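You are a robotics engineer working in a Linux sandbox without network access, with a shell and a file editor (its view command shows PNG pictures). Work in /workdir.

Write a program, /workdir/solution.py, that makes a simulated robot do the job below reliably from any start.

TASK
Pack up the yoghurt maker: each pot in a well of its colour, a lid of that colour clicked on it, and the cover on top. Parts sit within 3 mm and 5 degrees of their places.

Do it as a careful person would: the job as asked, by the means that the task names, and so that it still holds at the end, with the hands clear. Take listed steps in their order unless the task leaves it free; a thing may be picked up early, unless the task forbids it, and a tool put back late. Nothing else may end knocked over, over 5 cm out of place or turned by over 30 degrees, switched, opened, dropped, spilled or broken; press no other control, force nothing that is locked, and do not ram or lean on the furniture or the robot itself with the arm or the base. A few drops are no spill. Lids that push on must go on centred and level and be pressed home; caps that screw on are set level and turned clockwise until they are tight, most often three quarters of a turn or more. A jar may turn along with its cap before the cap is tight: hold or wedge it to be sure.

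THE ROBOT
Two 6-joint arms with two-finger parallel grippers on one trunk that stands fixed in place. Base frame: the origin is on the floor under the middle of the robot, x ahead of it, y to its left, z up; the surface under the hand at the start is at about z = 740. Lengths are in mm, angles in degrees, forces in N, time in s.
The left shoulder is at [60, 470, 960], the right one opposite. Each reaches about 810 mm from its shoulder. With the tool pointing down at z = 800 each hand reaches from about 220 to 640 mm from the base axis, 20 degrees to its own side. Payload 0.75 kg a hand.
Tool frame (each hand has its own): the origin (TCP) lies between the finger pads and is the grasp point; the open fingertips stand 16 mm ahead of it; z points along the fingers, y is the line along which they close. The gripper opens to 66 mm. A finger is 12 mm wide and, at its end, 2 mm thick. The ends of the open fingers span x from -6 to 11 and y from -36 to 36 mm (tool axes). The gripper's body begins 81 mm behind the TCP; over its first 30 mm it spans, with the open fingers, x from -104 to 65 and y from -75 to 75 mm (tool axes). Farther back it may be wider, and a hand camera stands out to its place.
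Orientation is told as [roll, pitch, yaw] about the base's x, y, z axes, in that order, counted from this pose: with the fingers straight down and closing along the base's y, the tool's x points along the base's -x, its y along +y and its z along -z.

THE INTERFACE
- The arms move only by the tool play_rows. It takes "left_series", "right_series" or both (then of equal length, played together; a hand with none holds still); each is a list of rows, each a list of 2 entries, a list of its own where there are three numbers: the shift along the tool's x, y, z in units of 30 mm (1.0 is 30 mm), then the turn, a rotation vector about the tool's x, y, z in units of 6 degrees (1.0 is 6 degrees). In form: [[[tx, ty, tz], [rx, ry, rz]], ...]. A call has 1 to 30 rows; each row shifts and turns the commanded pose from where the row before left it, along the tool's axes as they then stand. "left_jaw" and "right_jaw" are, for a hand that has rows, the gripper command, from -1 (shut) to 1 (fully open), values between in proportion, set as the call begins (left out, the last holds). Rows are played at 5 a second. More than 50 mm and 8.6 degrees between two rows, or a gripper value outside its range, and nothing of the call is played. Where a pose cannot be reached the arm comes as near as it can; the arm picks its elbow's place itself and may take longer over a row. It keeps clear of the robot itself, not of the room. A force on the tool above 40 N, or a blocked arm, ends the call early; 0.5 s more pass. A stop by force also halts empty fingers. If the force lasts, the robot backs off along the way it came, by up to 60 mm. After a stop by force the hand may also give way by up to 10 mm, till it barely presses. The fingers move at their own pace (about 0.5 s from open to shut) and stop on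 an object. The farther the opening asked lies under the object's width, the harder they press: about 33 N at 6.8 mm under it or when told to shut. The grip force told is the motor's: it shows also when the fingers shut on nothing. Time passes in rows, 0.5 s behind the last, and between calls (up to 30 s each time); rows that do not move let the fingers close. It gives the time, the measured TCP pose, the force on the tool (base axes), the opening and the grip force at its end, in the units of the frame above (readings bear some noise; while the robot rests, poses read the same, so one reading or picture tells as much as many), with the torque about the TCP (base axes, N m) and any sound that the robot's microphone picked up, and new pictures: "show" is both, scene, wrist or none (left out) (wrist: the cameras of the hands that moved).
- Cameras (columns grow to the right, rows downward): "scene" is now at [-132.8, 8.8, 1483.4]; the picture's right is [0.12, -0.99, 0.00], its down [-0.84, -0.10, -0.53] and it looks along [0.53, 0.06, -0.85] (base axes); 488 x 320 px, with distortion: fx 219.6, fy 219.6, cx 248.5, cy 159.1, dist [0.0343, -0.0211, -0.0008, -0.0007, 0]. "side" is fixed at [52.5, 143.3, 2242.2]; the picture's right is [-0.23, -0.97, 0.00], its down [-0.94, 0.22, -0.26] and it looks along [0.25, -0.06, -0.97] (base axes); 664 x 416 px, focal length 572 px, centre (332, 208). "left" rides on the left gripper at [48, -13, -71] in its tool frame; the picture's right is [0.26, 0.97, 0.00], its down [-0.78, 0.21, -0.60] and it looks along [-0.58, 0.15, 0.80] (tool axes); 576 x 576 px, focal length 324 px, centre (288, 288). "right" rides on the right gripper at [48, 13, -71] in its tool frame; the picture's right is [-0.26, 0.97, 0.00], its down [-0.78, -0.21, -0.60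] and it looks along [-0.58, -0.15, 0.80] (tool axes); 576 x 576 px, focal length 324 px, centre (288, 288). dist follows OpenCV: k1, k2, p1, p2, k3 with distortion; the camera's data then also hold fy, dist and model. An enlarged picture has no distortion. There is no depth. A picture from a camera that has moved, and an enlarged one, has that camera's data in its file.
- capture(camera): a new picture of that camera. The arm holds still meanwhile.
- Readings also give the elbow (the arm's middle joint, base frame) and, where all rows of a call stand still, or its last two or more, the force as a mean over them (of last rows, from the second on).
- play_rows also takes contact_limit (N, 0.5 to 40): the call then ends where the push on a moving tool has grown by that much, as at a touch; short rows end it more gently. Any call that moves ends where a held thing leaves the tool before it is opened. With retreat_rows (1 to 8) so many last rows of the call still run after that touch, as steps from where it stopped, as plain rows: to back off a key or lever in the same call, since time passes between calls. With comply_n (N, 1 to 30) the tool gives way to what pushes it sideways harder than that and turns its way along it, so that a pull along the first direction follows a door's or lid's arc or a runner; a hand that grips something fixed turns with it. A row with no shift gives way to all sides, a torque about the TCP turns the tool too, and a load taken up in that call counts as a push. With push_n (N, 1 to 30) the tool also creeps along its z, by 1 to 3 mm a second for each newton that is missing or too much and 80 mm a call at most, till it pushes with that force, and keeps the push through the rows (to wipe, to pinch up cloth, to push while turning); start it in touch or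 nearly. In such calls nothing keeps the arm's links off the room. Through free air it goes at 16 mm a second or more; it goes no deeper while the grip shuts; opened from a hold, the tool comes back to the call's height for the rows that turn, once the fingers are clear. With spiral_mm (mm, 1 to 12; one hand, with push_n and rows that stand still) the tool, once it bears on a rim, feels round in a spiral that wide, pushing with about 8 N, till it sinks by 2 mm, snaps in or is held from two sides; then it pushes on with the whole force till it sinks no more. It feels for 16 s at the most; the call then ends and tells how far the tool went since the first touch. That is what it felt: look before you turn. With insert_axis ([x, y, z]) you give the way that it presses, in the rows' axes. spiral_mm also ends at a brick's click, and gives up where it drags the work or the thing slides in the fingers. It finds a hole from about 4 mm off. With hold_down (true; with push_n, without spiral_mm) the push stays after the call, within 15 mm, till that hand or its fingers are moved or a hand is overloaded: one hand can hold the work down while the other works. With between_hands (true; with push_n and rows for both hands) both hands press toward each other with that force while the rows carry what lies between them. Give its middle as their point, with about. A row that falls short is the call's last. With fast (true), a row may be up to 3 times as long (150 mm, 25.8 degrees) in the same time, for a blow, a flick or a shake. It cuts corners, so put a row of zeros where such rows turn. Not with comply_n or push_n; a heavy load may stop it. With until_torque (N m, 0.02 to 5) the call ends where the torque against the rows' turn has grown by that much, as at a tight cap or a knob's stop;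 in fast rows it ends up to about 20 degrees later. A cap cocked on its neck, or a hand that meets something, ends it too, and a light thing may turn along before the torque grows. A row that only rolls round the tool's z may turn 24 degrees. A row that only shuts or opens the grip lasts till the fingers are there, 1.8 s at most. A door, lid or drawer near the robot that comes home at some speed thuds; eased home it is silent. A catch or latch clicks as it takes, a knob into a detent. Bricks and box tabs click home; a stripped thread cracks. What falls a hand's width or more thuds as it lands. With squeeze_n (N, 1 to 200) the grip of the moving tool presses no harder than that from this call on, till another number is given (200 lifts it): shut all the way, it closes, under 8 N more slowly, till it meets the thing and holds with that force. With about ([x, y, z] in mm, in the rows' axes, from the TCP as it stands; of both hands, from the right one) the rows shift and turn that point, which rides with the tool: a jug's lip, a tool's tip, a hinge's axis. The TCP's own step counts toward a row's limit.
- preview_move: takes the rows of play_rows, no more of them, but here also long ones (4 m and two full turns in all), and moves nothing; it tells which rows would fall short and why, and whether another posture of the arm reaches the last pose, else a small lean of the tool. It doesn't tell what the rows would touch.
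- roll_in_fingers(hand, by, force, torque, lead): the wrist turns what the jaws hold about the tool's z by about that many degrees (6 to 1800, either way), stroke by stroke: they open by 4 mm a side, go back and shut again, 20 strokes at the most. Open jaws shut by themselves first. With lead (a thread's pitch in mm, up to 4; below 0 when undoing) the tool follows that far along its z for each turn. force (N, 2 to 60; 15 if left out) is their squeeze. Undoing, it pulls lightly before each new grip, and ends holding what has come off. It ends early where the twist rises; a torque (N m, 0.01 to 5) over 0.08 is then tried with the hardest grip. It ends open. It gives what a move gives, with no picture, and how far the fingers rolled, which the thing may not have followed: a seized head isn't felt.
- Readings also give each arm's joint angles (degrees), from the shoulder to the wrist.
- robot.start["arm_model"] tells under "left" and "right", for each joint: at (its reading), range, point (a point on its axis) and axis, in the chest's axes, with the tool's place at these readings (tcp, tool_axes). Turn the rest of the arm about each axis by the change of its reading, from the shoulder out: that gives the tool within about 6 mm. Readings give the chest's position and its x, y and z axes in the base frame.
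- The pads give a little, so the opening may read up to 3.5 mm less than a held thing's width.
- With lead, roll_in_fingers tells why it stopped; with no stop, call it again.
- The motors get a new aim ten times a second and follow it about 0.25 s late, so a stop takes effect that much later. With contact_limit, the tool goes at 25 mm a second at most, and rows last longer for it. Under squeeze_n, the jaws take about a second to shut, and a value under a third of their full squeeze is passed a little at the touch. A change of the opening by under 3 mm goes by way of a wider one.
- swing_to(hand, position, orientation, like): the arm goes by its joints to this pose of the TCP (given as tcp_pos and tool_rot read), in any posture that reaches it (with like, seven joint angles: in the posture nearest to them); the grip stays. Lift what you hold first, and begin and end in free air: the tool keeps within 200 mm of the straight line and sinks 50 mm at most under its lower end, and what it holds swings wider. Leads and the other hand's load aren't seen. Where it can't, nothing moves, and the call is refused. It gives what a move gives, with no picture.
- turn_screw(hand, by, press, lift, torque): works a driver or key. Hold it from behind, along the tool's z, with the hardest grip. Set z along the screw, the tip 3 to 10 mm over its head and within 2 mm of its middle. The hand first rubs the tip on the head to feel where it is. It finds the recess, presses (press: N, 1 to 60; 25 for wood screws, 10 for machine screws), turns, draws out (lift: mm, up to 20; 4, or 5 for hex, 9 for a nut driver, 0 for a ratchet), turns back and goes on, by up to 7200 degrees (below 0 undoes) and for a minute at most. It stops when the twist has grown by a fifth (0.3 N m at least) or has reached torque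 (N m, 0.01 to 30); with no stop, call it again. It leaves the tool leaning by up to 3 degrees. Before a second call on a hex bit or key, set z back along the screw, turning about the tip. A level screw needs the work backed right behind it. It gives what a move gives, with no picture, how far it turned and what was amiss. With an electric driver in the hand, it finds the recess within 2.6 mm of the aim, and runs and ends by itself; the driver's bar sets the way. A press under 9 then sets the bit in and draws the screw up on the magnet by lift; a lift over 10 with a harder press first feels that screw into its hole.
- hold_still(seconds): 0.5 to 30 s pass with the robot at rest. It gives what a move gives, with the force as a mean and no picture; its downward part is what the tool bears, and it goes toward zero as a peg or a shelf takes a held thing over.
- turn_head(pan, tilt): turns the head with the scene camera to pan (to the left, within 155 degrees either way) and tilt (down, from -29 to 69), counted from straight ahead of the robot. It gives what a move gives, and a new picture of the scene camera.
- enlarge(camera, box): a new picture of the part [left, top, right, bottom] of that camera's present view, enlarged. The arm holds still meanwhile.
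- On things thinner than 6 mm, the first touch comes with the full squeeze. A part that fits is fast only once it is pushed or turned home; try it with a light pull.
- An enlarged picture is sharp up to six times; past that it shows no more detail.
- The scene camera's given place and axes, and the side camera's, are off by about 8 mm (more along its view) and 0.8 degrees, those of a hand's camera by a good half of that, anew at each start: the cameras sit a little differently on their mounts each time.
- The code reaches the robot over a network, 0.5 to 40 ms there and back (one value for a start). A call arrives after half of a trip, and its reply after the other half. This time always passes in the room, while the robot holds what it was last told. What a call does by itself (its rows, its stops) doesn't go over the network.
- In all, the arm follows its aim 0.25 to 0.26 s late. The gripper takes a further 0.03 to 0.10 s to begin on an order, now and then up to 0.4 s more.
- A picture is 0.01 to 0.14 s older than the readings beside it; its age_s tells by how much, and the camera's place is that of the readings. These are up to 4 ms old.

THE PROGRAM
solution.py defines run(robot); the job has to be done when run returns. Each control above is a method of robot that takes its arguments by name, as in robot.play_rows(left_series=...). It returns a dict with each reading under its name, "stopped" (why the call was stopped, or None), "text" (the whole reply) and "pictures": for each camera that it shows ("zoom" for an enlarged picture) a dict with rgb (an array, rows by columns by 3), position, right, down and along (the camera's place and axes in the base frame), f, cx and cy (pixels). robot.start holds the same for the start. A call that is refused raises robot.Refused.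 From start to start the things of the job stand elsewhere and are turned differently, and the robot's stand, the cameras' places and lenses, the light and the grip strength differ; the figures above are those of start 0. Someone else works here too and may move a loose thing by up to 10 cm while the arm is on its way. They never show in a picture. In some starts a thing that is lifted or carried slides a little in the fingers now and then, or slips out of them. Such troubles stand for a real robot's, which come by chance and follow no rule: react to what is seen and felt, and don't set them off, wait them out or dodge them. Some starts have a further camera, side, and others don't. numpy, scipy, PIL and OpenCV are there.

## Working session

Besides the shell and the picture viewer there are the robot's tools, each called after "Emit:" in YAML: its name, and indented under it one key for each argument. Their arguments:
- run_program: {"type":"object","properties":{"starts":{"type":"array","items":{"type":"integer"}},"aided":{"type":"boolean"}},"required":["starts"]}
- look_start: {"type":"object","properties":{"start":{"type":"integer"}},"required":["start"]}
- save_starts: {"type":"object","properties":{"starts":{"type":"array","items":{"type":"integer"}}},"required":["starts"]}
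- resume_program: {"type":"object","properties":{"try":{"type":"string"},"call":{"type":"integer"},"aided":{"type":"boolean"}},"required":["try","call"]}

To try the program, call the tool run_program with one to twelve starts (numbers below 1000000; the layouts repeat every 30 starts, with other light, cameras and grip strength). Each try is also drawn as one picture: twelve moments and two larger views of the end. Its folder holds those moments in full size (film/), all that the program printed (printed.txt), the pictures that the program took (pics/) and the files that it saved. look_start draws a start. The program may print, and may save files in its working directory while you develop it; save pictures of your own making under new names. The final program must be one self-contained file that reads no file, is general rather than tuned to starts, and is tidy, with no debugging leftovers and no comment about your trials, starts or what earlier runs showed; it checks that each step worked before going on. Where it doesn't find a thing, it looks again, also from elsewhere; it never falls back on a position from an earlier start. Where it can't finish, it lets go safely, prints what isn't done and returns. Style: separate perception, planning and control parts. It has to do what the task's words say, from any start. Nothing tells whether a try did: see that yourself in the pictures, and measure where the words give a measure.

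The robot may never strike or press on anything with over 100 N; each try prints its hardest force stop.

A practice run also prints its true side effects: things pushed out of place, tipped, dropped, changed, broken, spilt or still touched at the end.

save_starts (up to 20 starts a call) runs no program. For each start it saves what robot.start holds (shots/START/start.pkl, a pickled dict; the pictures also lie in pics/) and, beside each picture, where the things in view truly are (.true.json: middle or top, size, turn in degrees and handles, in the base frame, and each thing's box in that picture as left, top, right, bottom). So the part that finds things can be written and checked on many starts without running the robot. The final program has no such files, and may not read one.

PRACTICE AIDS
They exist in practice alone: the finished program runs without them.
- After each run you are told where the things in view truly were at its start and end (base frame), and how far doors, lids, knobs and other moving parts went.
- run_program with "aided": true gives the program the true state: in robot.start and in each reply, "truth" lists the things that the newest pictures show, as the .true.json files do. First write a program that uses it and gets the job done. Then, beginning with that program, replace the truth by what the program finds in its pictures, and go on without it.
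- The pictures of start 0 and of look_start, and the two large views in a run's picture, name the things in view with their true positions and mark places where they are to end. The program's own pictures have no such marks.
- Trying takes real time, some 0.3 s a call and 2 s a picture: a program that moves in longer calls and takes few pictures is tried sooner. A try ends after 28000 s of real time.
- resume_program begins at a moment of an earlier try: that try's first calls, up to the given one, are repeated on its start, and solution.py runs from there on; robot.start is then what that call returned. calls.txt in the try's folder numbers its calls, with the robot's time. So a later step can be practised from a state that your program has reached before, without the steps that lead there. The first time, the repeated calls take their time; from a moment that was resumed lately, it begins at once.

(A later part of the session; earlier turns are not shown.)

```bash
cd /workdir && cat src/c_world.py
```

```text
# ======================================================================================
# Perception: the map of the table
# ======================================================================================

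STOCK = {("cover", BLUE): 1, **{(kind, colour): 2 for kind in ("pot", "lid") for colour in (RED, YELLOW, BLUE)}}
SEAT_Z = {"pot": WELL_FLOOR_Z, "lid": WELL_FLOOR_Z + LID_SEAT_Z, "cover": DECK_Z}
PATCH_Z = {"pot": 35.0, "lid": 10.0, "cover": 75.0}  # the height of the middle of a part's colour
MOVED_BY = 130.0
NEAR = 380.0  # only from nearer than this does a part's size in the picture tell its height


@dataclass(eq=False)
class Thing:
    kind: str
    colour: int
    pose: np.ndarray
    doubt: float  # how far off the pose may be, in mm
    lost: bool = False
    held: bool = False
    packed: bool = False

    def __str__(self):
        return f"{COLOURS[self.colour]} {self.kind}" if self.kind in ("pot", "lid") else self.kind

    @property
    def sort(self):
        return self.kind, self.colour

    @property
    def solids(self):
        return [(self.pose, solid) for solid in SHAPES[self.kind].solids]

    @property
    def opaque(self):
        return self.solids[self.kind == "cover":]

    @property
    def points(self):
        return apply(self.pose, edge_points(self.kind))

    @property
    def middle(self):
        return apply(self.pose, SHAPES[self.kind].height / 2 * UP)

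    @property
    def fallen(self):
        return tilt_of(self.pose) > 45

    @property
    def clicked(self):
        return self.packed and self.kind == "lid"

    def lose(self):
        self.lost, self.held, self.packed = True, False, False


def edge_points(kind):
    return np.vstack([solid.edge_points() for solid in SHAPES[kind].solids])


def top_of(kind, pose):
    return apply(pose, SHAPES[kind].height * UP)


def tilt_of(pose):
    return angle_between(pose[:3, 2], UP)


def levelled(kind, pose):
    """The pose set upright, or squarely upside down, about the part's top."""
    axis = UP if pose[2, 2] > 0 else -UP
    return frame(turn_onto(pose[:3, 2], axis) @ pose[:3, :3], top_of(kind, pose) - SHAPES[kind].height * axis)


def resting(kind, rotation, place):
    """The pose of a part, turned this way, whose middle is above a place and whose lowest point is level with it."""
    pose = frame(rotation, place - rotation[:, 2] * SHAPES[kind].height / 2)
    return shifted(pose, (place[2] - apply(pose, edge_points(kind))[:, 2].min()) * UP)


def overturned(kind):
    """The change of pose that puts a part upside down and leaves its outline as it is."""
    return frame(rot(0, 180), SHAPES[kind].solids[0].top * UP)


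def attitudes(kind):
    """The ways in which a fallen part may lie, apart from those that look alike."""
    if kind == "cover":
        return [rot(2, yaw) @ rot(0, roll) @ rot(1, pitch) for yaw in range(0, 180, 15)
                for roll, pitch in ((0, 0), (-18, 0), (18, 0), (0, -15), (0, 15))]
    tilts = np.arange(0, 181 if kind == "pot" else 91, 18)
    return [rot(2, yaw) @ rot(1, tilt) for tilt in tilts
            for yaw in np.linspace(0, 360, 1 + int(19 * np.sin(np.radians(tilt))), endpoint=False)]


def squared(kind, pose):
    """A part's pose in the tool frame once the closing fingers have centred and squared it."""
    up, across = unit(pose[:3, 2] * [1, 0, 1]), np.array([0, 1, 0])
    return frame(np.c_[np.cross(across, up), across, up], top_of(kind, pose) * [1, 0, 1] - SHAPES[kind].height * up)


def sight_load(view, load, tool, grip):
    """Looks for a part in the fingers, where it may have slid or swung about their closing line."""
    kind, colour, held = load.kind, load.colour, tool @ inverse(grip)
    kept = fit(view, kind, colour, held, [0.3, 2, 0.2, 3, 0.5, 3], 2.5)
    if kept.support > (0.8 if kind == "lid" else 0.65):
        return kept

    def credit(sighting):
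        """Poses far apart may show much the same outline, so the lesser change is preferred."""
        change = pose_to_twist(inverse(held) @ sighting.pose)
        return sighting.merit - 0.005 * norm(change[:3]) - 0.01 * norm(change[3:])

    guesses = [swung(tool, rot(1, swing), GRIP_POINT) @ frame(position=slide * UP) @ inverse(grip)
               for swing in (0, -10, 10, -20, 20, -35, 35) for slide in (0, 8, 16, 24)]
    guesses = [held, *shortlist(view, kind, colour, guesses, 12, 6)]
    moved = max((fit(view, kind, colour, tool @ squared(kind, inverse(tool) @ guess), [3, 5, 0.2, 5, 2, 5], reach)
                 for guess in guesses for reach in (1.5, 3)), key=credit)
    return moved if credit(moved) > credit(kept) + 0.05 else kept


def right_way_round(view, lid, hidden):
    """A lid's outline is the same either way up, but its open side shows a bright rim round a shaded hollow."""
    eye = apply(inverse(lid), view.eye) - LID_HEIGHT / 2 * UP
    sees_top = eye[2] > 0
    face = LID_HEIGHT * sees_top * UP
    rings = np.array([apply(lid, spokes(36) * (LID_RADIUS - inset) + face) for inset in (2.1, 6.2)])
    pixels = view.pixels(rings)
    shows = view.holds(pixels).all(0) & ~hidden(rings[0], view.eye) & ~hidden(rings[1], view.eye)
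    if shows.sum() < 12 or abs(unit(eye)[2]) < 0.45 or norm(eye) > 300:
        return lid
    rim, within = np.log(sample(view.image, pixels).sum(-1) + 0.05)[:, shows]
    contrast = np.median(rim - within)
    return lid @ overturned("lid") if (contrast > 0.3 if sees_top else contrast < 0.1) else lid


def glimpsed(thing, sighting):
    """Whether the little that a load leaves to be seen of the base's rings is enough to tell a small shift."""
    shift = norm(apply(sighting.pose, WELLS) - apply(thing.pose, WELLS)).max()
    return thing.kind == "base" and sighting.shown > 0.025 and sighting.support > 0.65 and shift < 8


def hider(solids):
    """Makes a test of which points these solids, each with its pose, hide from an eye."""
    solids = [(inverse(pose), solid) for pose, solid in solids]

    def hidden(points, eye):
        result = np.zeros(len(points), bool)
        for to_local, solid in solids:
            result |= solid.hides(apply(to_local, points), apply(to_local, eye), 2.5)
        return result

    return hidden


def distance_to(solids, points):
    """The distance of each point from the nearest of these solids."""
    nearest = np.full(points.shape[:-1], 1e3)
    for pose, solid in solids:
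        nearest = np.minimum(nearest, solid.distance(apply(inverse(pose), points)))
    return nearest


class World:
    """Where the things are."""

    def __init__(self):
        self.base, self.things, self.boards = None, [], []
        self.vacant = []  # kinds and places that a close look proved wrong; they are less readily believed again
        self.table = outline(grid(*WORK_AREA.T))

    def others(self, *without):
        return [thing for thing in [self.base, *self.things] if thing not in without]

    def solids(self, *without):
        return [solid for thing in self.others(*without) for solid in thing.solids]

    def ground(self, points):
        """Height of the table or board under each point."""
        on_board = distance_to(self.boards, points * [1, 1, 0] + (TABLE_Z + 1) * UP) < 0
        return TABLE_Z + BOARD_SIZE[2] * on_board

    def relief(self, points, margin, without):
        """Height of the tallest thing that may be within a margin of each point."""
        heights = np.where(points[..., 0] < STAND_FRONT, STAND_TOP, TABLE_Z)
        bodies = [(thing.points, 1.5 * thing.doubt) for thing in self.others(without)]
        for body, slack in bodies + [(apply(pose, box.edge_points()), 0) for pose, box in self.boards]:
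            heights = np.maximum(heights, body[:, 2].max() * (beyond(outline(body), points) < margin + slack))
        return heights

    def overhang(self, points):
        """How far points stick out over the known table's back and ends, where walls and the leaflet may be."""
        return beyond(self.table[self.table[:, 0] > -0.9], points)

    def mark_out_table(self):
        """The table is known to reach as far as the things that stand on it."""
        bodies = [apply(pose, solid.edge_points()) for pose, solid in self.solids() + self.boards]
        self.table = outline(np.vstack(bodies))

    def seat(self, kind, well=None):
        return self.base.pose @ frame(position=SEAT_Z[kind] * UP + (0 if well is None else WELLS[well]))

    def mouth(self, well):
        """The seat for a lid, on the pot as it stands in its well."""
        seat = self.seat("lid", well)
        offset = (top_of("pot", self.packed("pot", well).pose) - seat[:3, 3]) * [1, 1, 0]
        return shifted(seat, unit(offset) * min(0.7 * norm(offset), WELL_RADIUS - POT_RADIUS))

    def sits(self, thing, well):
        """Whether a thing sits in its place in the base, as far as a look can tell."""
        offset = (inverse(self.seat(thing.kind, well)) @ thing.pose)[:3, 3]
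        return not thing.lost and norm(offset[:2]) < 8 and abs(offset[2]) < 6 and tilt_of(thing.pose) < 6

    def packed(self, kind, well):
        """The thing that was packed in this place, if any."""
        seat = self.seat(kind, well)[:2, 3]
        return next((thing for thing in self.things
                     if thing.kind == kind and thing.packed and norm(thing.pose[:2, 3] - seat) < 20), None)

    def open_wells(self, kind):
        """The places that still lack a part of this kind; the cover's place is None."""
        return [well for well in ([None] if kind == "cover" else range(len(WELLS))) if not self.packed(kind, well)]

    def stage(self):
        """The kind of part whose turn it is; None once all are packed."""
        return next((kind for kind in ("pot", "lid", "cover") if self.open_wells(kind)), None)

    def on_base(self, thing):
        return beyond(outline(self.base.points), thing.middle) < 0

    def rests(self, kind, poses, *without):
        """Whether a part at each of these poses would lie on something and in nothing."""
        solids = [solid for thing in self.others(*without) if not thing.lost for solid in thing.solids]
        points, middles = apply(poses, edge_points(kind)), apply(poses, SHAPES[kind].height / 2 * UP)
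        above_ground = (points[..., 2] - self.ground(points)).min(-1)
        return ((distance_to(solids, middles) > (-35 if kind == "cover" else -5)) & (above_ground > -12)
                & (np.minimum(above_ground, distance_to(solids, points).min(-1)) < 14))

    def missing(self, kind, colour):
        known = sum(thing.sort == (kind, colour) and not thing.lost for thing in self.things)
        return STOCK.get((kind, colour), 0) - known

    @property
    def lacking(self):
        """How many things are nowhere to be seen."""
        return self.base.lost + sum(self.missing(*sort) for sort in STOCK)

    def vacate(self, thing):
        """Takes a thing as lost because a close look missed it."""
        self.vacant.append((thing.kind, thing.middle))
        thing.lose()

    def disproofs(self, thing):
        return sum(kind == thing.kind and norm(place - thing.middle) < 25 for kind, place in self.vacant)

    def place(self, thing, pose, doubt):
        """Notes where a thing is; what is in the base moves with it."""
        if thing is self.base:
            for content in self.things:
                if self.on_base(content) and not content.held:
                    content.pose = pose @ inverse(thing.pose) @ content.pose
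        elif thing not in self.things:
            self.things.append(thing)
        thing.pose, thing.doubt, thing.lost = pose, doubt, False


class Mapper:
    """Keeps the map up to date from one view."""

    def __init__(self, world, view, doubt_per_mm, hand=()):
        self.world, self.view, self.doubt_per_mm, self.hand = world, view, doubt_per_mm, hand
        self.confirmed = []

    def update(self, *wanted):
        """Checks the wanted and the loose things that are in view, then seeks the missing; gives those seen."""
        for thing in sorted(self.world.others(), key=lambda thing: thing.lost):
            in_view = self.view.holds(self.view.pixels(thing.middle), -150 * (thing.kind == "base"))
            if not in_view or thing.held or not (thing in wanted or (self.plain(thing.middle) and not thing.packed)):
                continue
            if thing.lost and thing.kind != "base":
                self.accept(copy(thing), self.sight(thing, 25))
            else:
                self.check(thing, thing in wanted)
        if self.world.base in wanted and self.world.base not in self.confirmed:
            self.follow_lids()
        while self.discover() and self.world.lacking:
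            pass
        for kind, colour in STOCK:
            if self.world.missing(kind, colour):
                self.seek_fallen(kind, colour)
        return self.confirmed

    def doubt(self, pose):
        return self.doubt_per_mm * norm(pose[:3, 3] - self.view.eye)

    def near(self, pose):
        return bool(norm(pose[:3, 3] - self.view.eye) < NEAR)

    def plain(self, point):
        """Whether the line of sight is steep enough to tell how far off a point is."""
        return unit(self.view.eye - point)[2] > 0.4

    def hider(self, thing, *without):
        others = [other for other in self.world.others(thing, *without) if not other.lost]
        return hider([*self.hand, *(solid for other in others for solid in other.opaque
                                    if (thing.kind, other.kind) != ("cover", "base"))])

    def standing(self, kind, colour, pixel, yaw=0):
        """A part that stands on the table where its colour shows at a pixel."""
        foot = self.view.at_height(pixel, TABLE_Z + BOARD_SIZE[2] / 2 + PATCH_Z[kind]) - PATCH_Z[kind] * UP
        return Thing(kind, colour, frame(rot(2, yaw), foot), 0)

    def overlaps(self, thing, other):
        """Whether the middle of either thing shows within the other's outline."""
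        eye = self.view.eye
        return any(hider(a.opaque)(2 * b.middle[None] - eye, eye)[0] for a, b in ((thing, other), (other, thing)))

    def sight(self, thing, reach, *without):
        """Looks for a thing within reach of where it is thought to be; takes it as level unless it plainly is not."""
        view, kind, guess, hidden = self.view, thing.kind, thing.pose, self.hider(thing, *without)
        if reach:
            top, was = top_of(kind, align(view, kind, thing.colour, guess, reach, hidden)), top_of(kind, guess)
            guess = shifted(guess, view.at_height(view.pixels(top), was[2]) - was)
        lean, turn = {"base": (0.1, 1), "cover": (3, 8)}.get(kind, (8, 1))
        whole = view.holds(view.pixels(top_of(kind, guess) + 25 * spokes(4))).all()
        rise = 5 if self.near(guess) and whole else 0.5
        if kind == "base" or (kind == "cover" and thing.packed):
            return fit(view, kind, thing.colour, levelled(kind, guess), [0.1, 0.1, turn, 10, 10, 0.5], 4, hidden)
        free = fit(view, kind, thing.colour, guess, [lean, lean, turn, 10, 10, rise], 4, hidden)
        slant = min(tilt_of(free.pose), 180 - tilt_of(free.pose))
        if free.support < 0.3 or slant > (45 if kind == "lid" else 15):
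            return free
        level = fit(view, kind, thing.colour, levelled(kind, free.pose), [0.1, 0.1, turn, 5, 5, rise],
                    2 + slant / 10, hidden)
        seen_so_before = thing.doubt < 1.2 and slant > 8 and angle_between(free.pose[:3, 2], thing.pose[:3, 2]) < 5
        leeway = 0.1 if kind == "cover" else -0.03 if seen_so_before else 0.03
        return level if slant < 3 or level.support > free.support - leeway else free

    def mistaken(self, thing, sighting):
        """Whether a standing pot or lid explains a sighting better, as the ends of these parts look much alike."""
        seen = Thing(thing.kind, thing.colour, sighting.pose, 0)
        rivals = {"lid": ["pot"], "pot": ["lid", "pot"] if seen.fallen else ["lid"]}.get(thing.kind, [])
        for kind in rivals * (not thing.packed):
            rival = self.standing(kind, thing.colour, self.view.pixels(seen.middle))
            second = self.sight(rival, 45, thing)
            rival.pose = second.pose
            needed = 0.65 if kind == "pot" else max(sighting.support + 0.12, 0.65)
            if (second.shown > 0.2 and second.support > needed and tilt_of(rival.pose) < 15
                    and self.overlaps(seen, rival) and self.world.rests(kind, rival.pose, thing)):
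                return True
        return False

    def enter(self, thing, pose, doubt):
        if thing.kind == "lid":
            pose = right_way_round(self.view, pose, self.hider(thing))
        self.world.place(thing, pose, doubt)

    def check(self, thing, wanted):
        """Confirms a thing where it is thought to be, or takes it as lost if it plainly is not there."""
        least_shown, best_support = 0.08 if thing.kind == "base" else 0.35, 0
        for reach in [0] if thing.packed else [2 * (self.doubt(thing.pose) + thing.doubt) + 4, 25, 0]:
            sighting = self.sight(thing, reach)
            best_support = max(best_support, sighting.support)
            seen = (sighting.shown > least_shown and sighting.support > 0.5) or glimpsed(thing, sighting)
            exposed = sighting.shown > 2 * least_shown
            if seen or not (wanted or exposed):
                break
        suspect = thing.fallen or any(self.world.missing(kind, thing.colour) for kind in ("pot", "lid"))
        if suspect and self.mistaken(thing, sighting):
            thing.lose()
        elif seen:
            self.confirm(thing, sighting, wanted)
        elif exposed and best_support < 0.25 and not self.veiled(thing):
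            if self.near(thing.pose):
                self.world.vacate(thing)
            thing.lose()

    def confirm(self, thing, sighting, wanted):
        self.confirmed.append(thing)
        doubt = self.doubt(thing.pose) / sighting.shown ** 0.5
        moved = norm(top_of(thing.kind, sighting.pose) - top_of(thing.kind, thing.pose))
        better = wanted or thing.lost or moved > 2 * (doubt + thing.doubt) + 2 or doubt < 1.5 * thing.doubt
        if better and not thing.clicked:
            self.enter(thing, sighting.pose, doubt)

    def follow_lids(self):
        """Where the base's rings cannot be made out, the lids on its pots tell how far the map is off."""
        base = self.world.base
        sightings = [(lid, self.sight(lid, 12)) for lid in self.world.things if lid.clicked and not base.lost]
        shifts = [top_of("lid", sighting.pose) - top_of("lid", lid.pose) for lid, sighting in sightings
                  if sighting.shown > 0.4 and sighting.support > 0.6 and tilt_of(sighting.pose) < 5]
        shifts = [shift for shift in shifts if abs(shift[2]) < 3]
        LOG("    lids", np.round(shifts, 1).tolist())
        if shifts:
            error = np.sum(shifts, axis=0) * [1, 1, 0] / (len(shifts) + 0.7)
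            self.world.place(base, shifted(base.pose, error), base.doubt)

    def veiled(self, thing):
        """Whether a thing is seen through the cover, or is a part that stands behind the load."""
        screens = [other.solids[0] for other in self.world.others(thing)
                   if other.kind == "cover" or (other.held and thing.kind != "base")]
        return hider(screens)(np.array([thing.middle, top_of(thing.kind, thing.pose)]), self.view.eye).any()

    def patches(self, colour):
        """The middle pixels and areas of the patches of a colour that no known thing explains."""
        view, base = self.view, self.world.base
        bodies = [apply(pose, solid.edge_points()) for thing in self.world.things
                  if thing.colour == colour and not thing.lost for pose, solid in thing.opaque]
        bodies += [apply(base.pose, well + Cylinder(RING_RADIUS, DECK_Z, RING_Z).edge_points())
                   for well, ring in zip(WELLS, WELL_COLOURS) if ring == colour]
        strange = np.ones(view.size[::-1], np.uint8)
        for body in bodies:
            points = apply(inverse(view.pose), body)
            if points[:, 2].min() > 0:
                cv2.fillConvexPoly(strange, cv2.convexHull(np.int32(np.clip(view.project(points), -9999, 9999))), 0)
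        strange = cv2.erode(strange, np.ones((7, 7))) * (view.maps[colour] > 0.5)
        _, _, sizes, middles = cv2.connectedComponentsWithStats(strange)
        for pixel, size in zip(middles[1:], sizes[1:, cv2.CC_STAT_AREA]):
            place = view.at_height(pixel, TABLE_Z + 40)
            area = size * (apply(inverse(view.pose), place)[2] / view.focal) ** 2
            if 350 < area < 30000 and self.plain(place) and beyond(self.world.table, place) < MOVED_BY:
                yield pixel, area

    def identity(self, found):
        """Which thing a find may be: a lost one, a new one, or one that stood close by; or None."""
        alike = sorted((thing for thing in self.world.things if thing.sort == found.sort),
                       key=lambda thing: norm(thing.middle - found.middle))
        if self.world.missing(*found.sort):
            return next((thing for thing in alike if thing.lost), found)
        return next((thing for thing in alike if not (thing.held or thing.packed or thing in self.confirmed)
                     and norm(thing.middle - found.middle) < MOVED_BY), None)

    def accept(self, found, sighting):
        """Enters a find in the map if it is credible."""
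        found.pose = sighting.pose
        thing = self.identity(found)
        kin = [other for other in self.world.others(thing)
               if other.colour == found.colour and not (other.lost or other.packed)]
        if not thing or any(self.overlaps(found, other) and norm(found.middle - other.middle) < 60 for other in kin):
            return False
        unexpected = found.kind == "cover" or not (thing.lost or thing is found)
        disproofs = self.world.disproofs(found)
        if (sighting.shown < 0.4 or sighting.support < min(0.6 + 0.12 * (unexpected + disproofs), 0.85)
                or (disproofs and not self.near(found.pose))
                or not self.world.rests(found.kind, found.pose) or self.mistaken(found, sighting)):
            return False
        self.enter(thing, found.pose, self.doubt(found.pose))
        thing.packed = thing.kind == "pot" and any(self.world.sits(thing, well) and WELL_COLOURS[well] == thing.colour
                                                   for well in self.world.open_wells("pot"))
        self.confirmed.append(thing)
        return True

    def discover(self):
        """Explains strange patches by upright things that are missing or were moved there; tells whether it did."""
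        view, candidates = self.view, []
        for colour in (RED, YELLOW, BLUE):
            for pixel, area in self.patches(colour):
                for kind in PATCH_Z if area < 3000 else ("pot", "lid"):
                    for yaw in range(0, 180, 20 if kind == "cover" else 180):
                        found = self.standing(kind, colour, pixel, yaw)
                        if self.identity(found):
                            candidates.append((self.sight(found, 40), found))
        count = len(self.confirmed)
        for sighting, found in sorted(candidates, key=lambda candidate: -candidate[0].merit):
            found.pose = sighting.pose
            if sighting.support > 0.4 and self.identity(found):
                if not self.near(found.pose):
                    foot, top = found.pose[:3, 3], top_of(found.kind, found.pose)
                    rest = self.world.ground(foot) if tilt_of(found.pose) < 5 else TABLE_Z + 5
                    found.pose = shifted(found.pose, view.at_height(view.pixels(top), top[2] + rest - foot[2]) - top)
                self.accept(found, self.sight(found, 0))
        return len(self.confirmed) > count

    def seek_fallen(self, kind, colour):
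        """Tries a missing part, from close by, in the base's open seats and in every attitude."""
        view, world = self.view, self.world
        found = Thing(kind, colour, np.eye(4), 0)
        hidden, rotations = self.hider(found), np.array(attitudes(kind))
        middle = SHAPES[kind].height - (HANDLE_SIZE[2] if kind == "cover" else SHAPES[kind].height) / 2
        seats = [shifted(world.seat(kind, well), 4 * UP) for well in world.open_wells(kind)]
        guesses = shortlist(view, kind, colour, filter(self.near, seats), 10, 2, hidden)
        for pixel, _ in sorted(self.patches(colour), key=lambda patch: -patch[1])[:3]:
            poses = np.vstack([frame(rotations, view.at_height(pixel, TABLE_Z + z) - middle * rotations[..., 2])
                               for z in range(10, 150, 18)])
            if self.near(poses[-1]):
                guesses += shortlist(view, kind, colour, poses[world.rests(kind, poses)], 16, 6, hidden)
        spread = [12, 12, 8 if kind == "cover" else 1, 10, 10, 10]
        sightings = [fit(view, kind, colour, guess, spread, 5, hidden) for guess in guesses]
        if kind == "pot":
            sightings += [fit(view, kind, colour, sighting.pose @ overturned(kind), spread, 3, hidden)
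                          for sighting in sightings if sighting.support > 0.5]
        for sighting in sorted(sightings, key=lambda sighting: -sighting.merit):
            end_on = abs(unit(inverse(sighting.pose)[:3, 3] - SHAPES[kind].height / 2 * UP)[2])
            unclear = tilt_of(sighting.pose) > 15 and (end_on < 0.3 or sighting.shown < 0.55)
            if unclear or self.accept(found, sighting):
                break


# ======================================================================================
# Perception: calibration of the joints' offsets and the cameras' mounts
# ======================================================================================

BASE_SPREAD = np.array([0.03, 0.03, 3, 20, 20, 0.3])
JOINT_SPREAD = np.array([1.0, 0.7, 0.7, 1.5, 1.5, 3.0])
HAND_MOUNT_SPREAD = np.array([0.4, 0.4, 0.4, 4, 4, 6])
SCENE_MOUNT_SPREAD = np.array([0.7, 0.7, 0.7, 7, 7, 12])
MODEL_NOISE = np.array([0.05, 0.05, 0.05, 0.2, 0.2, 0.2])


class Fix:
    """A sighting kept in the camera's own frame, so that it can be held against any calibration."""

    def __init__(self, view, sighting):
        self.pose = inverse(view.pose) @ sighting.pose
        spread = inverse(sighting.weight + 1e-6 * np.eye(6)) + np.diag(MODEL_NOISE ** 2)
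        self.whiten = np.linalg.cholesky(inverse(spread)).T

    def misfit(self, camera, pose):
        return self.whiten @ pose_to_twist(inverse(camera @ self.pose) @ pose)


def solve(misfits, spread):
    """The most likely unknowns, given their spread about zero and the misfits that they leave."""
    return spread * least_squares(lambda x: np.r_[misfits(x * spread), x], np.zeros(len(spread)),
                                  loss="soft_l1", f_scale=3.0, ftol=1e-5).x


def calibrate_arms(fingers, shots, base):
    """Gives the base's pose, and each arm's joint offsets and camera mount.

    For each arm, fingers holds a fix of its fingers, and shots pairs of joint readings and a fix of the base.
    """

    def unpack(x):
        return base @ twist_to_pose(x[:6]), {arm: (own[:6], arm.told_mount @ twist_to_pose(own[6:]))
                                             for arm, own in zip(shots, x[6:].reshape(-1, 12))}

    def misfits(x):
        true_base, arms = unpack(x)
        found = []
        for arm, (offsets, mount) in arms.items():
            found += [fingers[arm].misfit(mount, np.eye(4))] if arm in fingers else []
            found += [fix.misfit(arm.kinematics.forward(reading + offsets) @ mount, true_base)
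                      for reading, fix in shots[arm]]
        return np.concatenate(found)

    return unpack(solve(misfits, np.r_[BASE_SPREAD, np.tile(np.r_[JOINT_SPREAD, HAND_MOUNT_SPREAD], len(shots))]))


def calibrate_scene(camera, fix, base):
    """The correction of the scene camera's pose that puts its fix on the base's known pose."""
    return twist_to_pose(solve(lambda x: fix.misfit(camera @ twist_to_pose(x), base), SCENE_MOUNT_SPREAD))
```

```bash
cd /workdir && cat src/f_watch.py src/g_handle.py src/h_job.py
```

```text
# ======================================================================================
# Control: the looks that keep the map and the calibration right
# ======================================================================================

HAND_DOUBT, SCENE_DOUBT = 0.004, 0.005  # mm per mm of distance
HEAD_POSES = ((0, 50), (8, 55), (-8, 45))
# Views of the hand's camera: its distance, the hand's pitch and the hand's turn.
CALIBRATION_VIEWS = ((330, 0, 0), (260, -10, 65), (380, 25, 10), (250, -25, 0), (260, -10, -65), (230, 5, 0))
CLOSE_VIEWS = ((250, -20, 0), (250, -10, 60), (250, -10, -60))


class Watcher:
    """Takes the cameras to where they are needed and feeds their pictures to the map."""

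    def __init__(self, robot, world, planner, arms):
        self.robot, self.world, self.planner, self.arms = robot, world, planner, arms
        self.scene_mount = None

    def park(self, but=None):
        for arm in self.arms:
            if arm is not but and norm(arm.tool[:3, 3] - parked(arm.kinematics)[:3, 3]) > 60:
                arm.travel(flight(arm, parked(arm.kinematics)))

    def nearest_first(self, point):
        return sorted(self.arms, key=lambda arm: norm(arm.kinematics.shoulder - point))

    def scene_pictures(self, pan, tilt):
        """Enlarged pictures that together cover the work area."""
        self.park()
        whole = self.robot.turn_head(pan=pan, tilt=tilt)["pictures"]["scene"]
        lens = Lens(whole, told_pose(whole))
        pixels = np.clip(lens.pixels(grid(*WORK_AREA.T, [TABLE_Z, TABLE_Z + 90])), 0, lens.size)
        tile = np.round(lens.size / 2.9)
        low = np.minimum(pixels.min(0), lens.size - tile)
        high = np.maximum(pixels.max(0) - tile, low)
        counts = np.ceil((high - low) / (tile - 8)).astype(int) + 1
        boxes = (np.r_[corner, corner + tile].astype(int) for corner in grid(*map(np.linspace, low, high, counts)))
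        return [self.robot.enlarge(camera="scene", box=box.tolist())["pictures"]["zoom"] for box in boxes]

    def begin(self):
        """Finds the base, calibrates the arms and cameras on it, and maps the table."""
        world = self.world
        for head in HEAD_POSES:
            pictures = self.scene_pictures(*head)
            told = told_pose(pictures[0])
            sighting = find_base(overhead(pictures, told))
            if sighting.support > 0.4:
                break
        else:
            raise Setback("the base is nowhere to be seen")
        world.base = Thing("base", None, shifted(sighting.pose, (TABLE_Z - sighting.pose[2, 3]) * UP), 1.5)
        self.calibrate()
        self.scene_mount = calibrate_scene(told, Fix(Lens(pictures[0], told), sighting), world.base.pose)
        view = overhead(pictures, told @ self.scene_mount)
        world.boards = find_boards(view)
        Mapper(world, view, SCENE_DOUBT).update()
        world.mark_out_table()

    def calibrate(self):
        """Shows the base to both hands' cameras from several sides, and solves for what their readings lack."""
        base, first_guess = self.world.base, self.world.base.pose
        fingers, shots = {}, {}
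        for arm in self.nearest_first(base.middle):
            self.park(but=arm)
            views, shots[arm] = [arm.first_view], []
            for distance, pitch, turn in CALIBRATION_VIEWS:
                tool = self.planner.viewpoint(arm, top_of("base", base.pose), distance, pitch, turn)
                if tool is None:
                    continue
                arm.travel(flight(arm, tool))
                views.append(arm.view())
                sighting = find_fingers(views, arm.tool)
                if sighting.merit > 0.75:
                    fingers[arm] = Fix(views[-1], sighting)
                view, sighting = self.sight_base(arm, views[-1])
                if sighting.support > 0.6 and sighting.shown > 0.3:
                    shots[arm].append((arm.reading, Fix(view, sighting)))
                    base.pose, solved = calibrate_arms(fingers, shots, first_guess)
                    for each, (offsets, mount) in solved.items():
                        each.offsets, each.mount = offsets, mount
            LOG(arm.side, "cal", len(shots[arm]), *(a.offsets for a in self.arms), base.pose[:3, 3])
            if len(shots[arm]) < 3 or arm not in fingers:
                raise Setback(f"the {arm.side} camera does not see the base and its fingers well")

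    def sight_base(self, arm, view):
        """Fits the empty base freely, in an enlarged picture if it shows small."""
        hidden, spread = hider(arm.solids), [4, 4, 4, 20, 20, 20]
        guess = align(view, "base", None, self.world.base.pose, 50, hidden)
        sighting = fit(view, "base", None, guess, spread, 10, hidden)
        pixels = view.pixels(apply(sighting.pose, edge_points("base")))
        side = np.ptp(pixels, axis=0).max()
        if side < 300 and sighting.support > 0.4:
            corner = np.clip(pixels.mean(0) - side / 2, 0, view.size - side)
            view = arm.enlarged_view(np.r_[corner, corner + side])
            sighting = fit(view, "base", None, sighting.pose, spread, 3, hidden)
        return view, sighting

    def look(self, arm, *wanted):
        """Updates the map, and the grip on what the hand holds, from the hand's camera; gives the things seen."""
        view, load = arm.view(), arm.load
        if load:
            sighting = sight_load(view, load, arm.tool, arm.grip)
            arm.load_seen = arm.holds(load) and sighting.merit > 0.28
            LOG("  in hand", pose_to_twist(arm.grip @ inverse(arm.tool) @ sighting.pose), sighting[2:], arm.gap)
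            if arm.load_seen:
                arm.grip = inverse(sighting.pose) @ arm.tool
            load.pose = arm.tool @ inverse(arm.grip)
        _all = self.world.others(); _was = [t.pose for t in _all]; _t0 = _time.process_time()  # LOG
        seen = Mapper(self.world, view, HAND_DOUBT, arm.solids).update(*wanted)
        LOG("  look %.1fs" % (_time.process_time() - _t0), len(seen), *["LOST " + str(t) for t in _all if t.lost], *["UNSEEN " + str(t) for t in wanted if t not in seen], *[f"{t} {(top_of(t.kind, t.pose) - top_of(t.kind, b)).round(1)}" + " tilt %.0f" % tilt_of(t.pose) * (tilt_of(t.pose) > 3) for t, b in zip(_all, _was) if t in seen and (t in wanted or norm(t.pose[:3, 3] - b[:3, 3]) > 10)])
        return seen

    def look_at(self, point, distance, pitch, turn, *wanted):
        """Looks at a point with the nearest hand that can."""
        for arm in self.nearest_first(point):
            tool = self.planner.viewpoint(arm, point, distance, pitch, turn)
            if tool is not None:
                self.park(but=arm)
                arm.travel(flight(arm, tool))
                return self.look(arm, *wanted)
        return []

    def survey(self):
        """Updates the map from the scene camera; gives the places where a missing thing's colour shows."""
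        world, pictures = self.world, self.scene_pictures(*HEAD_POSES[0])
        view = overhead(pictures, told_pose(pictures[0]) @ self.scene_mount)
        if world.base.lost:
            sighting = find_base(view)
            if sighting.support > 0.3:
                world.place(world.base, sighting.pose, 8)
        mapper = Mapper(world, view, SCENE_DOUBT)
        mapper.update()
        LOG("  survey", [str(t) for t in world.things if t.lost], world.lacking)
        patches = [patch for colour in {colour for kind, colour in STOCK if world.missing(kind, colour)}
                   for patch in mapper.patches(colour)]
        return [view.at_height(pixel, TABLE_Z + 30) for pixel, _ in sorted(patches, key=lambda patch: -patch[1])[:3]]

    def search(self):
        """Seeks what is missing: where it was, where the scene camera hints, and then place by place."""
        world = self.world
        for place in [thing.middle for thing in world.others() if thing.lost]:
            self.search_at(place, CLOSE_VIEWS[:2])
        if world.lacking:
            for place in self.survey():
                self.search_at(place, CLOSE_VIEWS)
        self.search_at(world.base.middle, CLOSE_VIEWS)
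        for place in world.base.middle + grid([-110, 150], np.arange(-3, 4) * 200, [0]):
            if beyond(world.table, place) < 50:
                self.search_at(place, CLOSE_VIEWS[:1])

    def search_at(self, place, views):
        for view in views:
            if self.world.lacking:
                self.look_at(place, *view)

    def inspect(self, *things):
        """Looks at things in the base, from several sides if need be; tells whether it saw them all."""
        unseen = set(things)
        for view in CLOSE_VIEWS:
            if not all(thing.lost for thing in unseen):
                unseen -= set(self.look_at(np.mean([thing.middle for thing in unseen], axis=0), *view, *unseen))
        return not unseen

# ======================================================================================
# Control: taking parts and setting them down
# ======================================================================================

CLICK_FORCES = (14, 22)
PUSHING_FORCE, PUSHING_GAP = 24, 20.0
SEATING_TRIES = 3
# The cover's way in: its lean toward one corner, that corner's distance inside the rim's, and its height.
COVER_STEPS = ((2.8, 6, 13), (2.8, 6, 3), (2.8, -4, 1), (1.4, -4, -0.5), (0, -3, -1), (0, 0, -1))


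class Handler:
    """The skills of the hands. Each checks its outcome and raises Setback if that is wrong."""

    def __init__(self, world, planner, watcher):
        self.world, self.planner, self.watcher = world, planner, watcher

    def take(self, arm, thing, grip, insist):
        """Picks a thing up, unless a closer look calls for another plan; tells whether it did.

        Told to insist, it keeps to the grip as long as that is possible at all.
        """
        gap, rise = GRASP_GAP[thing.kind], CLEAR_OF[thing.kind]
        self.watcher.park(but=arm)
        arm.travel(flight(arm, self.planner.lookout(arm, withdrawn(thing.pose @ grip, rise))))
        for close in (False, True):
            planned = thing.pose
            if thing not in self.watcher.look(arm, thing) and (thing.lost or not close):
                self.world.vacate(thing)
                raise Setback(f"the {thing} is not where it was")
            grip = regripped(thing, planned, grip)
            tool = thing.pose @ grip
            change = inverse(planned) @ thing.pose
            outdated = not insist and (norm(change[:3, 3]) > 30 or tilt_of(change) > 15)
            if outdated or self.planner.strain(arm, thing, thing.pose, grip[None], gap)[0] >= IMPOSSIBLE:
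                return False
            if not close:
                arm.set_jaw(gap)
                arm.glide(withdrawn(tool, rise), CARRYING)
        arm.settle(withdrawn(tool, rise), 4)
        arm.glide(tool)
        arm.settle(tool, 4)
        arm.set_jaw(0)
        LOG("  gap", arm.gap, arm.miss(tool), thing.pose[:3, 3], tilt_of(thing.pose))
        if not arm.holds(thing):
            raise Setback(f"the fingers missed the {thing}")
        arm.load, arm.grip, thing.held = thing, inverse(squared(thing.kind, inverse(arm.tool) @ thing.pose)), True
        return True

    def approach(self, arm, goal, heights, seating=True):
        """Carries the load to above its place and lowers it by stages, looking in between.

        goal() tells where the load belongs by the latest look; that pose is given back.
        """
        load, turned = arm.load, self.planner.setting_down(arm, goal())
        if turned is None:
            raise Setback(f"there is no way to set the {load} down there")
        arm.travel(self.planner.carriage(arm, shifted(turned @ arm.grip, heights[0] * UP)))
        for height in heights[1:]:
            self.watcher.look(arm, *[self.world.base] * seating)
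            turned = nearest_turn(load.kind, goal(), load.pose)
            tool = shifted(turned @ arm.grip, height * UP)
            if seating and not arm.load_seen:
                raise Setback(f"the {load} is not where the hand took it")
            if seating and (self.world.base.lost or norm(arm.miss(tool)[:2]) > 35):
                raise Setback("the base is not where it was")
            arm.glide(tool)
        _n = CALLS()  # LOG
        arm.settle(tool)
        LOG("  settled", CALLS() - _n, arm.miss(tool))
        return turned

    def let_go(self, arm):
        """Opens the fingers, draws back and looks; tells whether it saw what was left."""
        thing, above = arm.load, withdrawn(arm.tool, CLEAR_OF[arm.load.kind])
        self.world.place(thing, arm.tool @ inverse(arm.grip), 3)
        arm.set_jaw(RELEASE_GAP[thing.kind])
        arm.load, thing.held = None, False
        arm.glide(above)
        arm.set_jaw(OPEN_GAP)
        arm.glide(self.planner.lookout(arm, above), CARRYING)
        return thing in self.watcher.look(arm, thing)

    def put_down(self, arm, spot):
        goal = self.approach(arm, lambda: spot, (22, 8), seating=False)
        arm.glide(goal @ arm.grip, CREEPING, free=False)
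        arm.press(4)
        self.let_go(arm)

    def set_aside(self, arm):
        """Puts the load on a free spot; failing that, lowers it where it is."""
        load = arm.load
        load.pose = arm.tool @ inverse(arm.grip)
        for rotation in (np.eye(3), load.pose[:3, :3] @ rot(2, -heading_of(load.pose[:3, 0]))):
            for spot in self.planner.spots(load, load.pose):
                goal = resting(load.kind, rotation @ spot[:3, :3], spot[:3, 3])
                if self.planner.setting_down(arm, goal) is not None:
                    return self.put_down(arm, goal)
        drop = (load.points[:, 2] - self.world.relief(load.points, 0, load)).min()
        arm.glide(shifted(arm.tool, -drop * UP), free=False)
        return self.let_go(arm)

    def pack(self, arm, well):
        """Seats the load in the base, trying again where it catches."""
        thing = arm.load
        seat = {"pot": self.seat_pot, "lid": self.seat_lid, "cover": self.seat_cover}[thing.kind]
        if not any(seat(arm, well) for _ in range(SEATING_TRIES)):
            raise Setback(f"the {thing} does not go into its place")
        attitude = arm.tool[:3, :3]
        if thing.kind == "lid":
            arm.grip = inverse(nearest_turn("lid", self.world.mouth(well), thing.pose)) @ arm.tool
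        thing.packed = thing.kind != "lid" or arm.heard_snap
        seen = self.let_go(arm) or thing.kind == "lid" or self.watcher.inspect(thing)
        if thing.kind == "lid" and not thing.packed:
            self.push_home(arm, thing, well, attitude)
        LOG("  left", pose_to_twist(inverse(self.world.seat(thing.kind, well)) @ thing.pose), seen and self.world.sits(thing, well))
        if not (seen and thing.packed and self.world.sits(thing, well)):
            thing.lose()
            raise Setback(f"the {thing} does not sit in its place")

    def seat_pot(self, arm, well):
        depth = RING_Z - WELL_FLOOR_Z
        tool = self.approach(arm, lambda: self.world.seat("pot", well), (depth + 34, depth + 14, depth + 5)) @ arm.grip
        arm.glide(shifted(tool, (depth - 10) * UP), CREEPING, free=False)
        LOG("  enter", arm.miss(tool))
        if arm.miss(tool)[2] > depth - 5:
            arm.press(4)
        if arm.miss(tool)[2] > depth - 5:
            return False
        arm.glide(shifted(tool, -UP), 6, free=False)
        if arm.miss(tool)[2] > 3:
            arm.press(6)
        LOG("  floor", arm.miss(tool))
        return arm.miss(tool)[2] < depth / 2

    def seat_lid(self, arm, well):
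        tool = self.approach(arm, lambda: self.world.mouth(well), (40, 22, 14)) @ arm.grip
        arm.heard_snap = False
        arm.glide(shifted(tool, 2 * UP), CREEPING, free=False)
        LOG("  enter", arm.miss(tool))
        for force in CLICK_FORCES:
            if arm.miss(tool)[2] > 7:
                arm.press(4)
            if arm.miss(tool)[2] > 7:
                return False
            try:
                arm.press(force)
            except Setback:
                if not arm.heard_snap:
                    raise
            LOG("  pressed", force, arm.miss(tool), arm.heard_snap)
            if arm.heard_snap:
                return True
        return arm.miss(tool)[2] < 4

    def push_home(self, arm, lid, well, attitude):
        """Presses with the fingertips on the middle of a lid that did not click in the grip."""
        seat = self.world.mouth(well)
        tip = min(np.array(finger_section(0, 0)) * [1, 0, 1], key=lambda corner: (attitude @ corner)[2])
        tool = frame(attitude, top_of("lid", seat) - attitude @ tip)
        arm.set_jaw(PUSHING_GAP)
        arm.glide(shifted(tool, 14 * UP))
        arm.settle(shifted(tool, 14 * UP), 4)
        arm.glide(tool, CREEPING, free=False)
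        arm.press(PUSHING_FORCE)
        LOG("  pushed", arm.miss(tool), arm.heard_snap)
        if arm.heard_snap or arm.miss(tool)[2] < 2.5:
            self.world.place(lid, seat, 1)
            lid.packed = True
        arm.glide(shifted(tool, 25 * UP))
        arm.set_jaw(OPEN_GAP)

    def seat_cover(self, arm, _):
        """Feels how high the rim is, dips the far corner inside it, slides that home, and lets the cover down level."""
        goal = self.approach(arm, lambda: self.world.seat("cover"), (70, 40, 20))
        far = np.copysign(1, (goal[:3, 3] - arm.kinematics.shoulder) @ goal[:3, :2])

        def tool(lean, inside, height):
            pose, corner = goal @ frame(position=[*(-inside * far), height]), COVER_SIZE * [*far, 0] / 2
            return swung(pose, rot(0, -lean * far[1]) @ rot(1, lean * far[0]), corner) @ arm.grip

        arm.settle(tool(0, 7, RIM_HEIGHT + 6), 3)
        arm.glide(tool(0, 7, RIM_HEIGHT - 3), CREEPING, free=False)
        deck = arm.press(8) - RIM_HEIGHT
        LOG("  rim", pose_to_twist(inverse(goal) @ arm.tool @ inverse(arm.grip)), deck - goal[2, 3])
        if abs(deck - goal[2, 3]) > 5:
            return False
        goal = shifted(goal, (deck - goal[2, 3]) * UP)
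        for lean, inside, height in COVER_STEPS:
            arm.glide(tool(lean, inside, height), CREEPING, free=inside > 0)
            if inside > 0:
                arm.settle(tool(lean, inside, height), 3)
            LOG("    step", apply(inverse(goal) @ arm.tool @ inverse(arm.grip), COVER_SIZE * [*far, 0] / 2) * [*far, 1] - COVER_SIZE * [0.5, 0.5, 0])
        height = arm.press(8) - deck
        LOG("  cover", pose_to_twist(inverse(goal) @ arm.tool @ inverse(arm.grip)), height)
        return abs(height) < RIM_HEIGHT / 4

    def take_stock(self, arm):
        """After a setback: notes a load that is gone, and takes an empty hand out of the way."""
        load = arm.load
        arm.unflip()
        if load and arm.gap > 4:
            return
        if load:
            place = (arm.tool @ inverse(arm.grip))[:3, 3]
            load.pose = frame(position=[*place[:2], self.world.relief(place, 0, load)])
            load.lose()
            arm.load = None
        if arm.gap < 4:
            arm.travel(flight(arm, shifted(arm.tool, 30 * UP)))
        arm.set_jaw(OPEN_GAP)
        if arm.tool[2, 3] < SAFE_Z:
            arm.glide(withdrawn(arm.tool, 45))


# ======================================================================================
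# The job
# ======================================================================================

MOST_STEPS, MOST_SETBACKS_IN_A_ROW = 70, 8


class Job:
    """Pots first, then lids, then the cover; after a setback it takes stock and goes on."""

    def __init__(self, robot):
        self.arms = [Arm(robot, side) for side in ("left", "right")]
        self.world = World()
        self.planner = Planner(self.world, self.arms)
        self.watcher = Watcher(robot, self.world, self.planner, self.arms)
        self.handler = Handler(self.world, self.planner, self.watcher)
        self.upset = False
        self.not_found = 0
        self.plans_dropped = 0  # in a row

    def tidy(self):
        """Leaves both hands empty and free to move."""
        for arm in self.arms:
            if self.upset:
                self.handler.take_stock(arm)
            if arm.load:
                self.handler.set_aside(arm)
        self.upset = False

    def step(self):
        """Does the next thing toward the goal."""
        world, watcher = self.world, self.watcher
        self.tidy()
        if watcher.scene_mount is None:
            watcher.begin()
            LOG(len(world.things), "things")
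        if world.lacking > self.not_found:
            watcher.search()
        self.not_found = world.lacking
        if world.stage() == "cover":
            watcher.inspect(*(thing for thing in world.things if thing.clicked))
        move = self.planner.next_move()
        if move.cost >= IMPOSSIBLE:
            self.not_found = 0
            for thing in world.things:
                if thing.kind == world.stage() and not thing.packed:
                    thing.lose()
            raise Setback(f"no {world.stage()} is in sight and in reach")
        LOG("MOVE", move.arm.side, str(move.thing), move.well, move.spot is not None and (move.spot[:3, 3], tilt_of(move.spot)), move.cost, np.degrees(np.arctan2(-move.grip[2, 0], -move.grip[2, 2])))
        self.carry_out(move)

    def carry_out(self, move):
        planned = move.thing.pose @ move.grip
        if not self.handler.take(move.arm, move.thing, move.grip, insist=self.plans_dropped > 1):
            self.plans_dropped += 1
            if self.plans_dropped > 1:
                self.planner.mishaps[move.arm].append(planned)
            return
        self.plans_dropped = 0
        if move.spot is None:
            self.handler.pack(move.arm, move.well)
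        else:
            self.handler.put_down(move.arm, move.spot)

    def attempt(self, action):
        """Tells whether an action went through."""
        try:
            action()
            return True
        except Exception as setback:
            print(f"Setback: {setback}.")
            LOG("SETBACK", setback if isinstance(setback, Setback) else _tb.format_exc())
            self.upset = True
            for arm in self.arms:
                self.planner.mishaps[arm].append(arm.tool)
            return False

    def progress(self):
        return sum(thing.packed for thing in self.world.things)

    def work(self):
        setbacks = best = 0
        for _ in range(MOST_STEPS):
            setbacks += not self.attempt(self.step)
            if self.progress() > best:
                setbacks, best = 0, self.progress()
            if setbacks >= MOST_SETBACKS_IN_A_ROW or not self.undone():
                break
        for action in (self.tidy, self.watcher.park):
            any(self.attempt(action) for _ in range(3))
        LOG("END", self.undone())

    def undone(self):
        """What is still to do, in words."""
        if self.world.base is None:
            return ["everything, as the base was not found"]
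        return [kind if well is None else f"{COLOURS[WELL_COLOURS[well]]} {kind}"
                for kind in SEAT_Z for well in self.world.open_wells(kind)]
```

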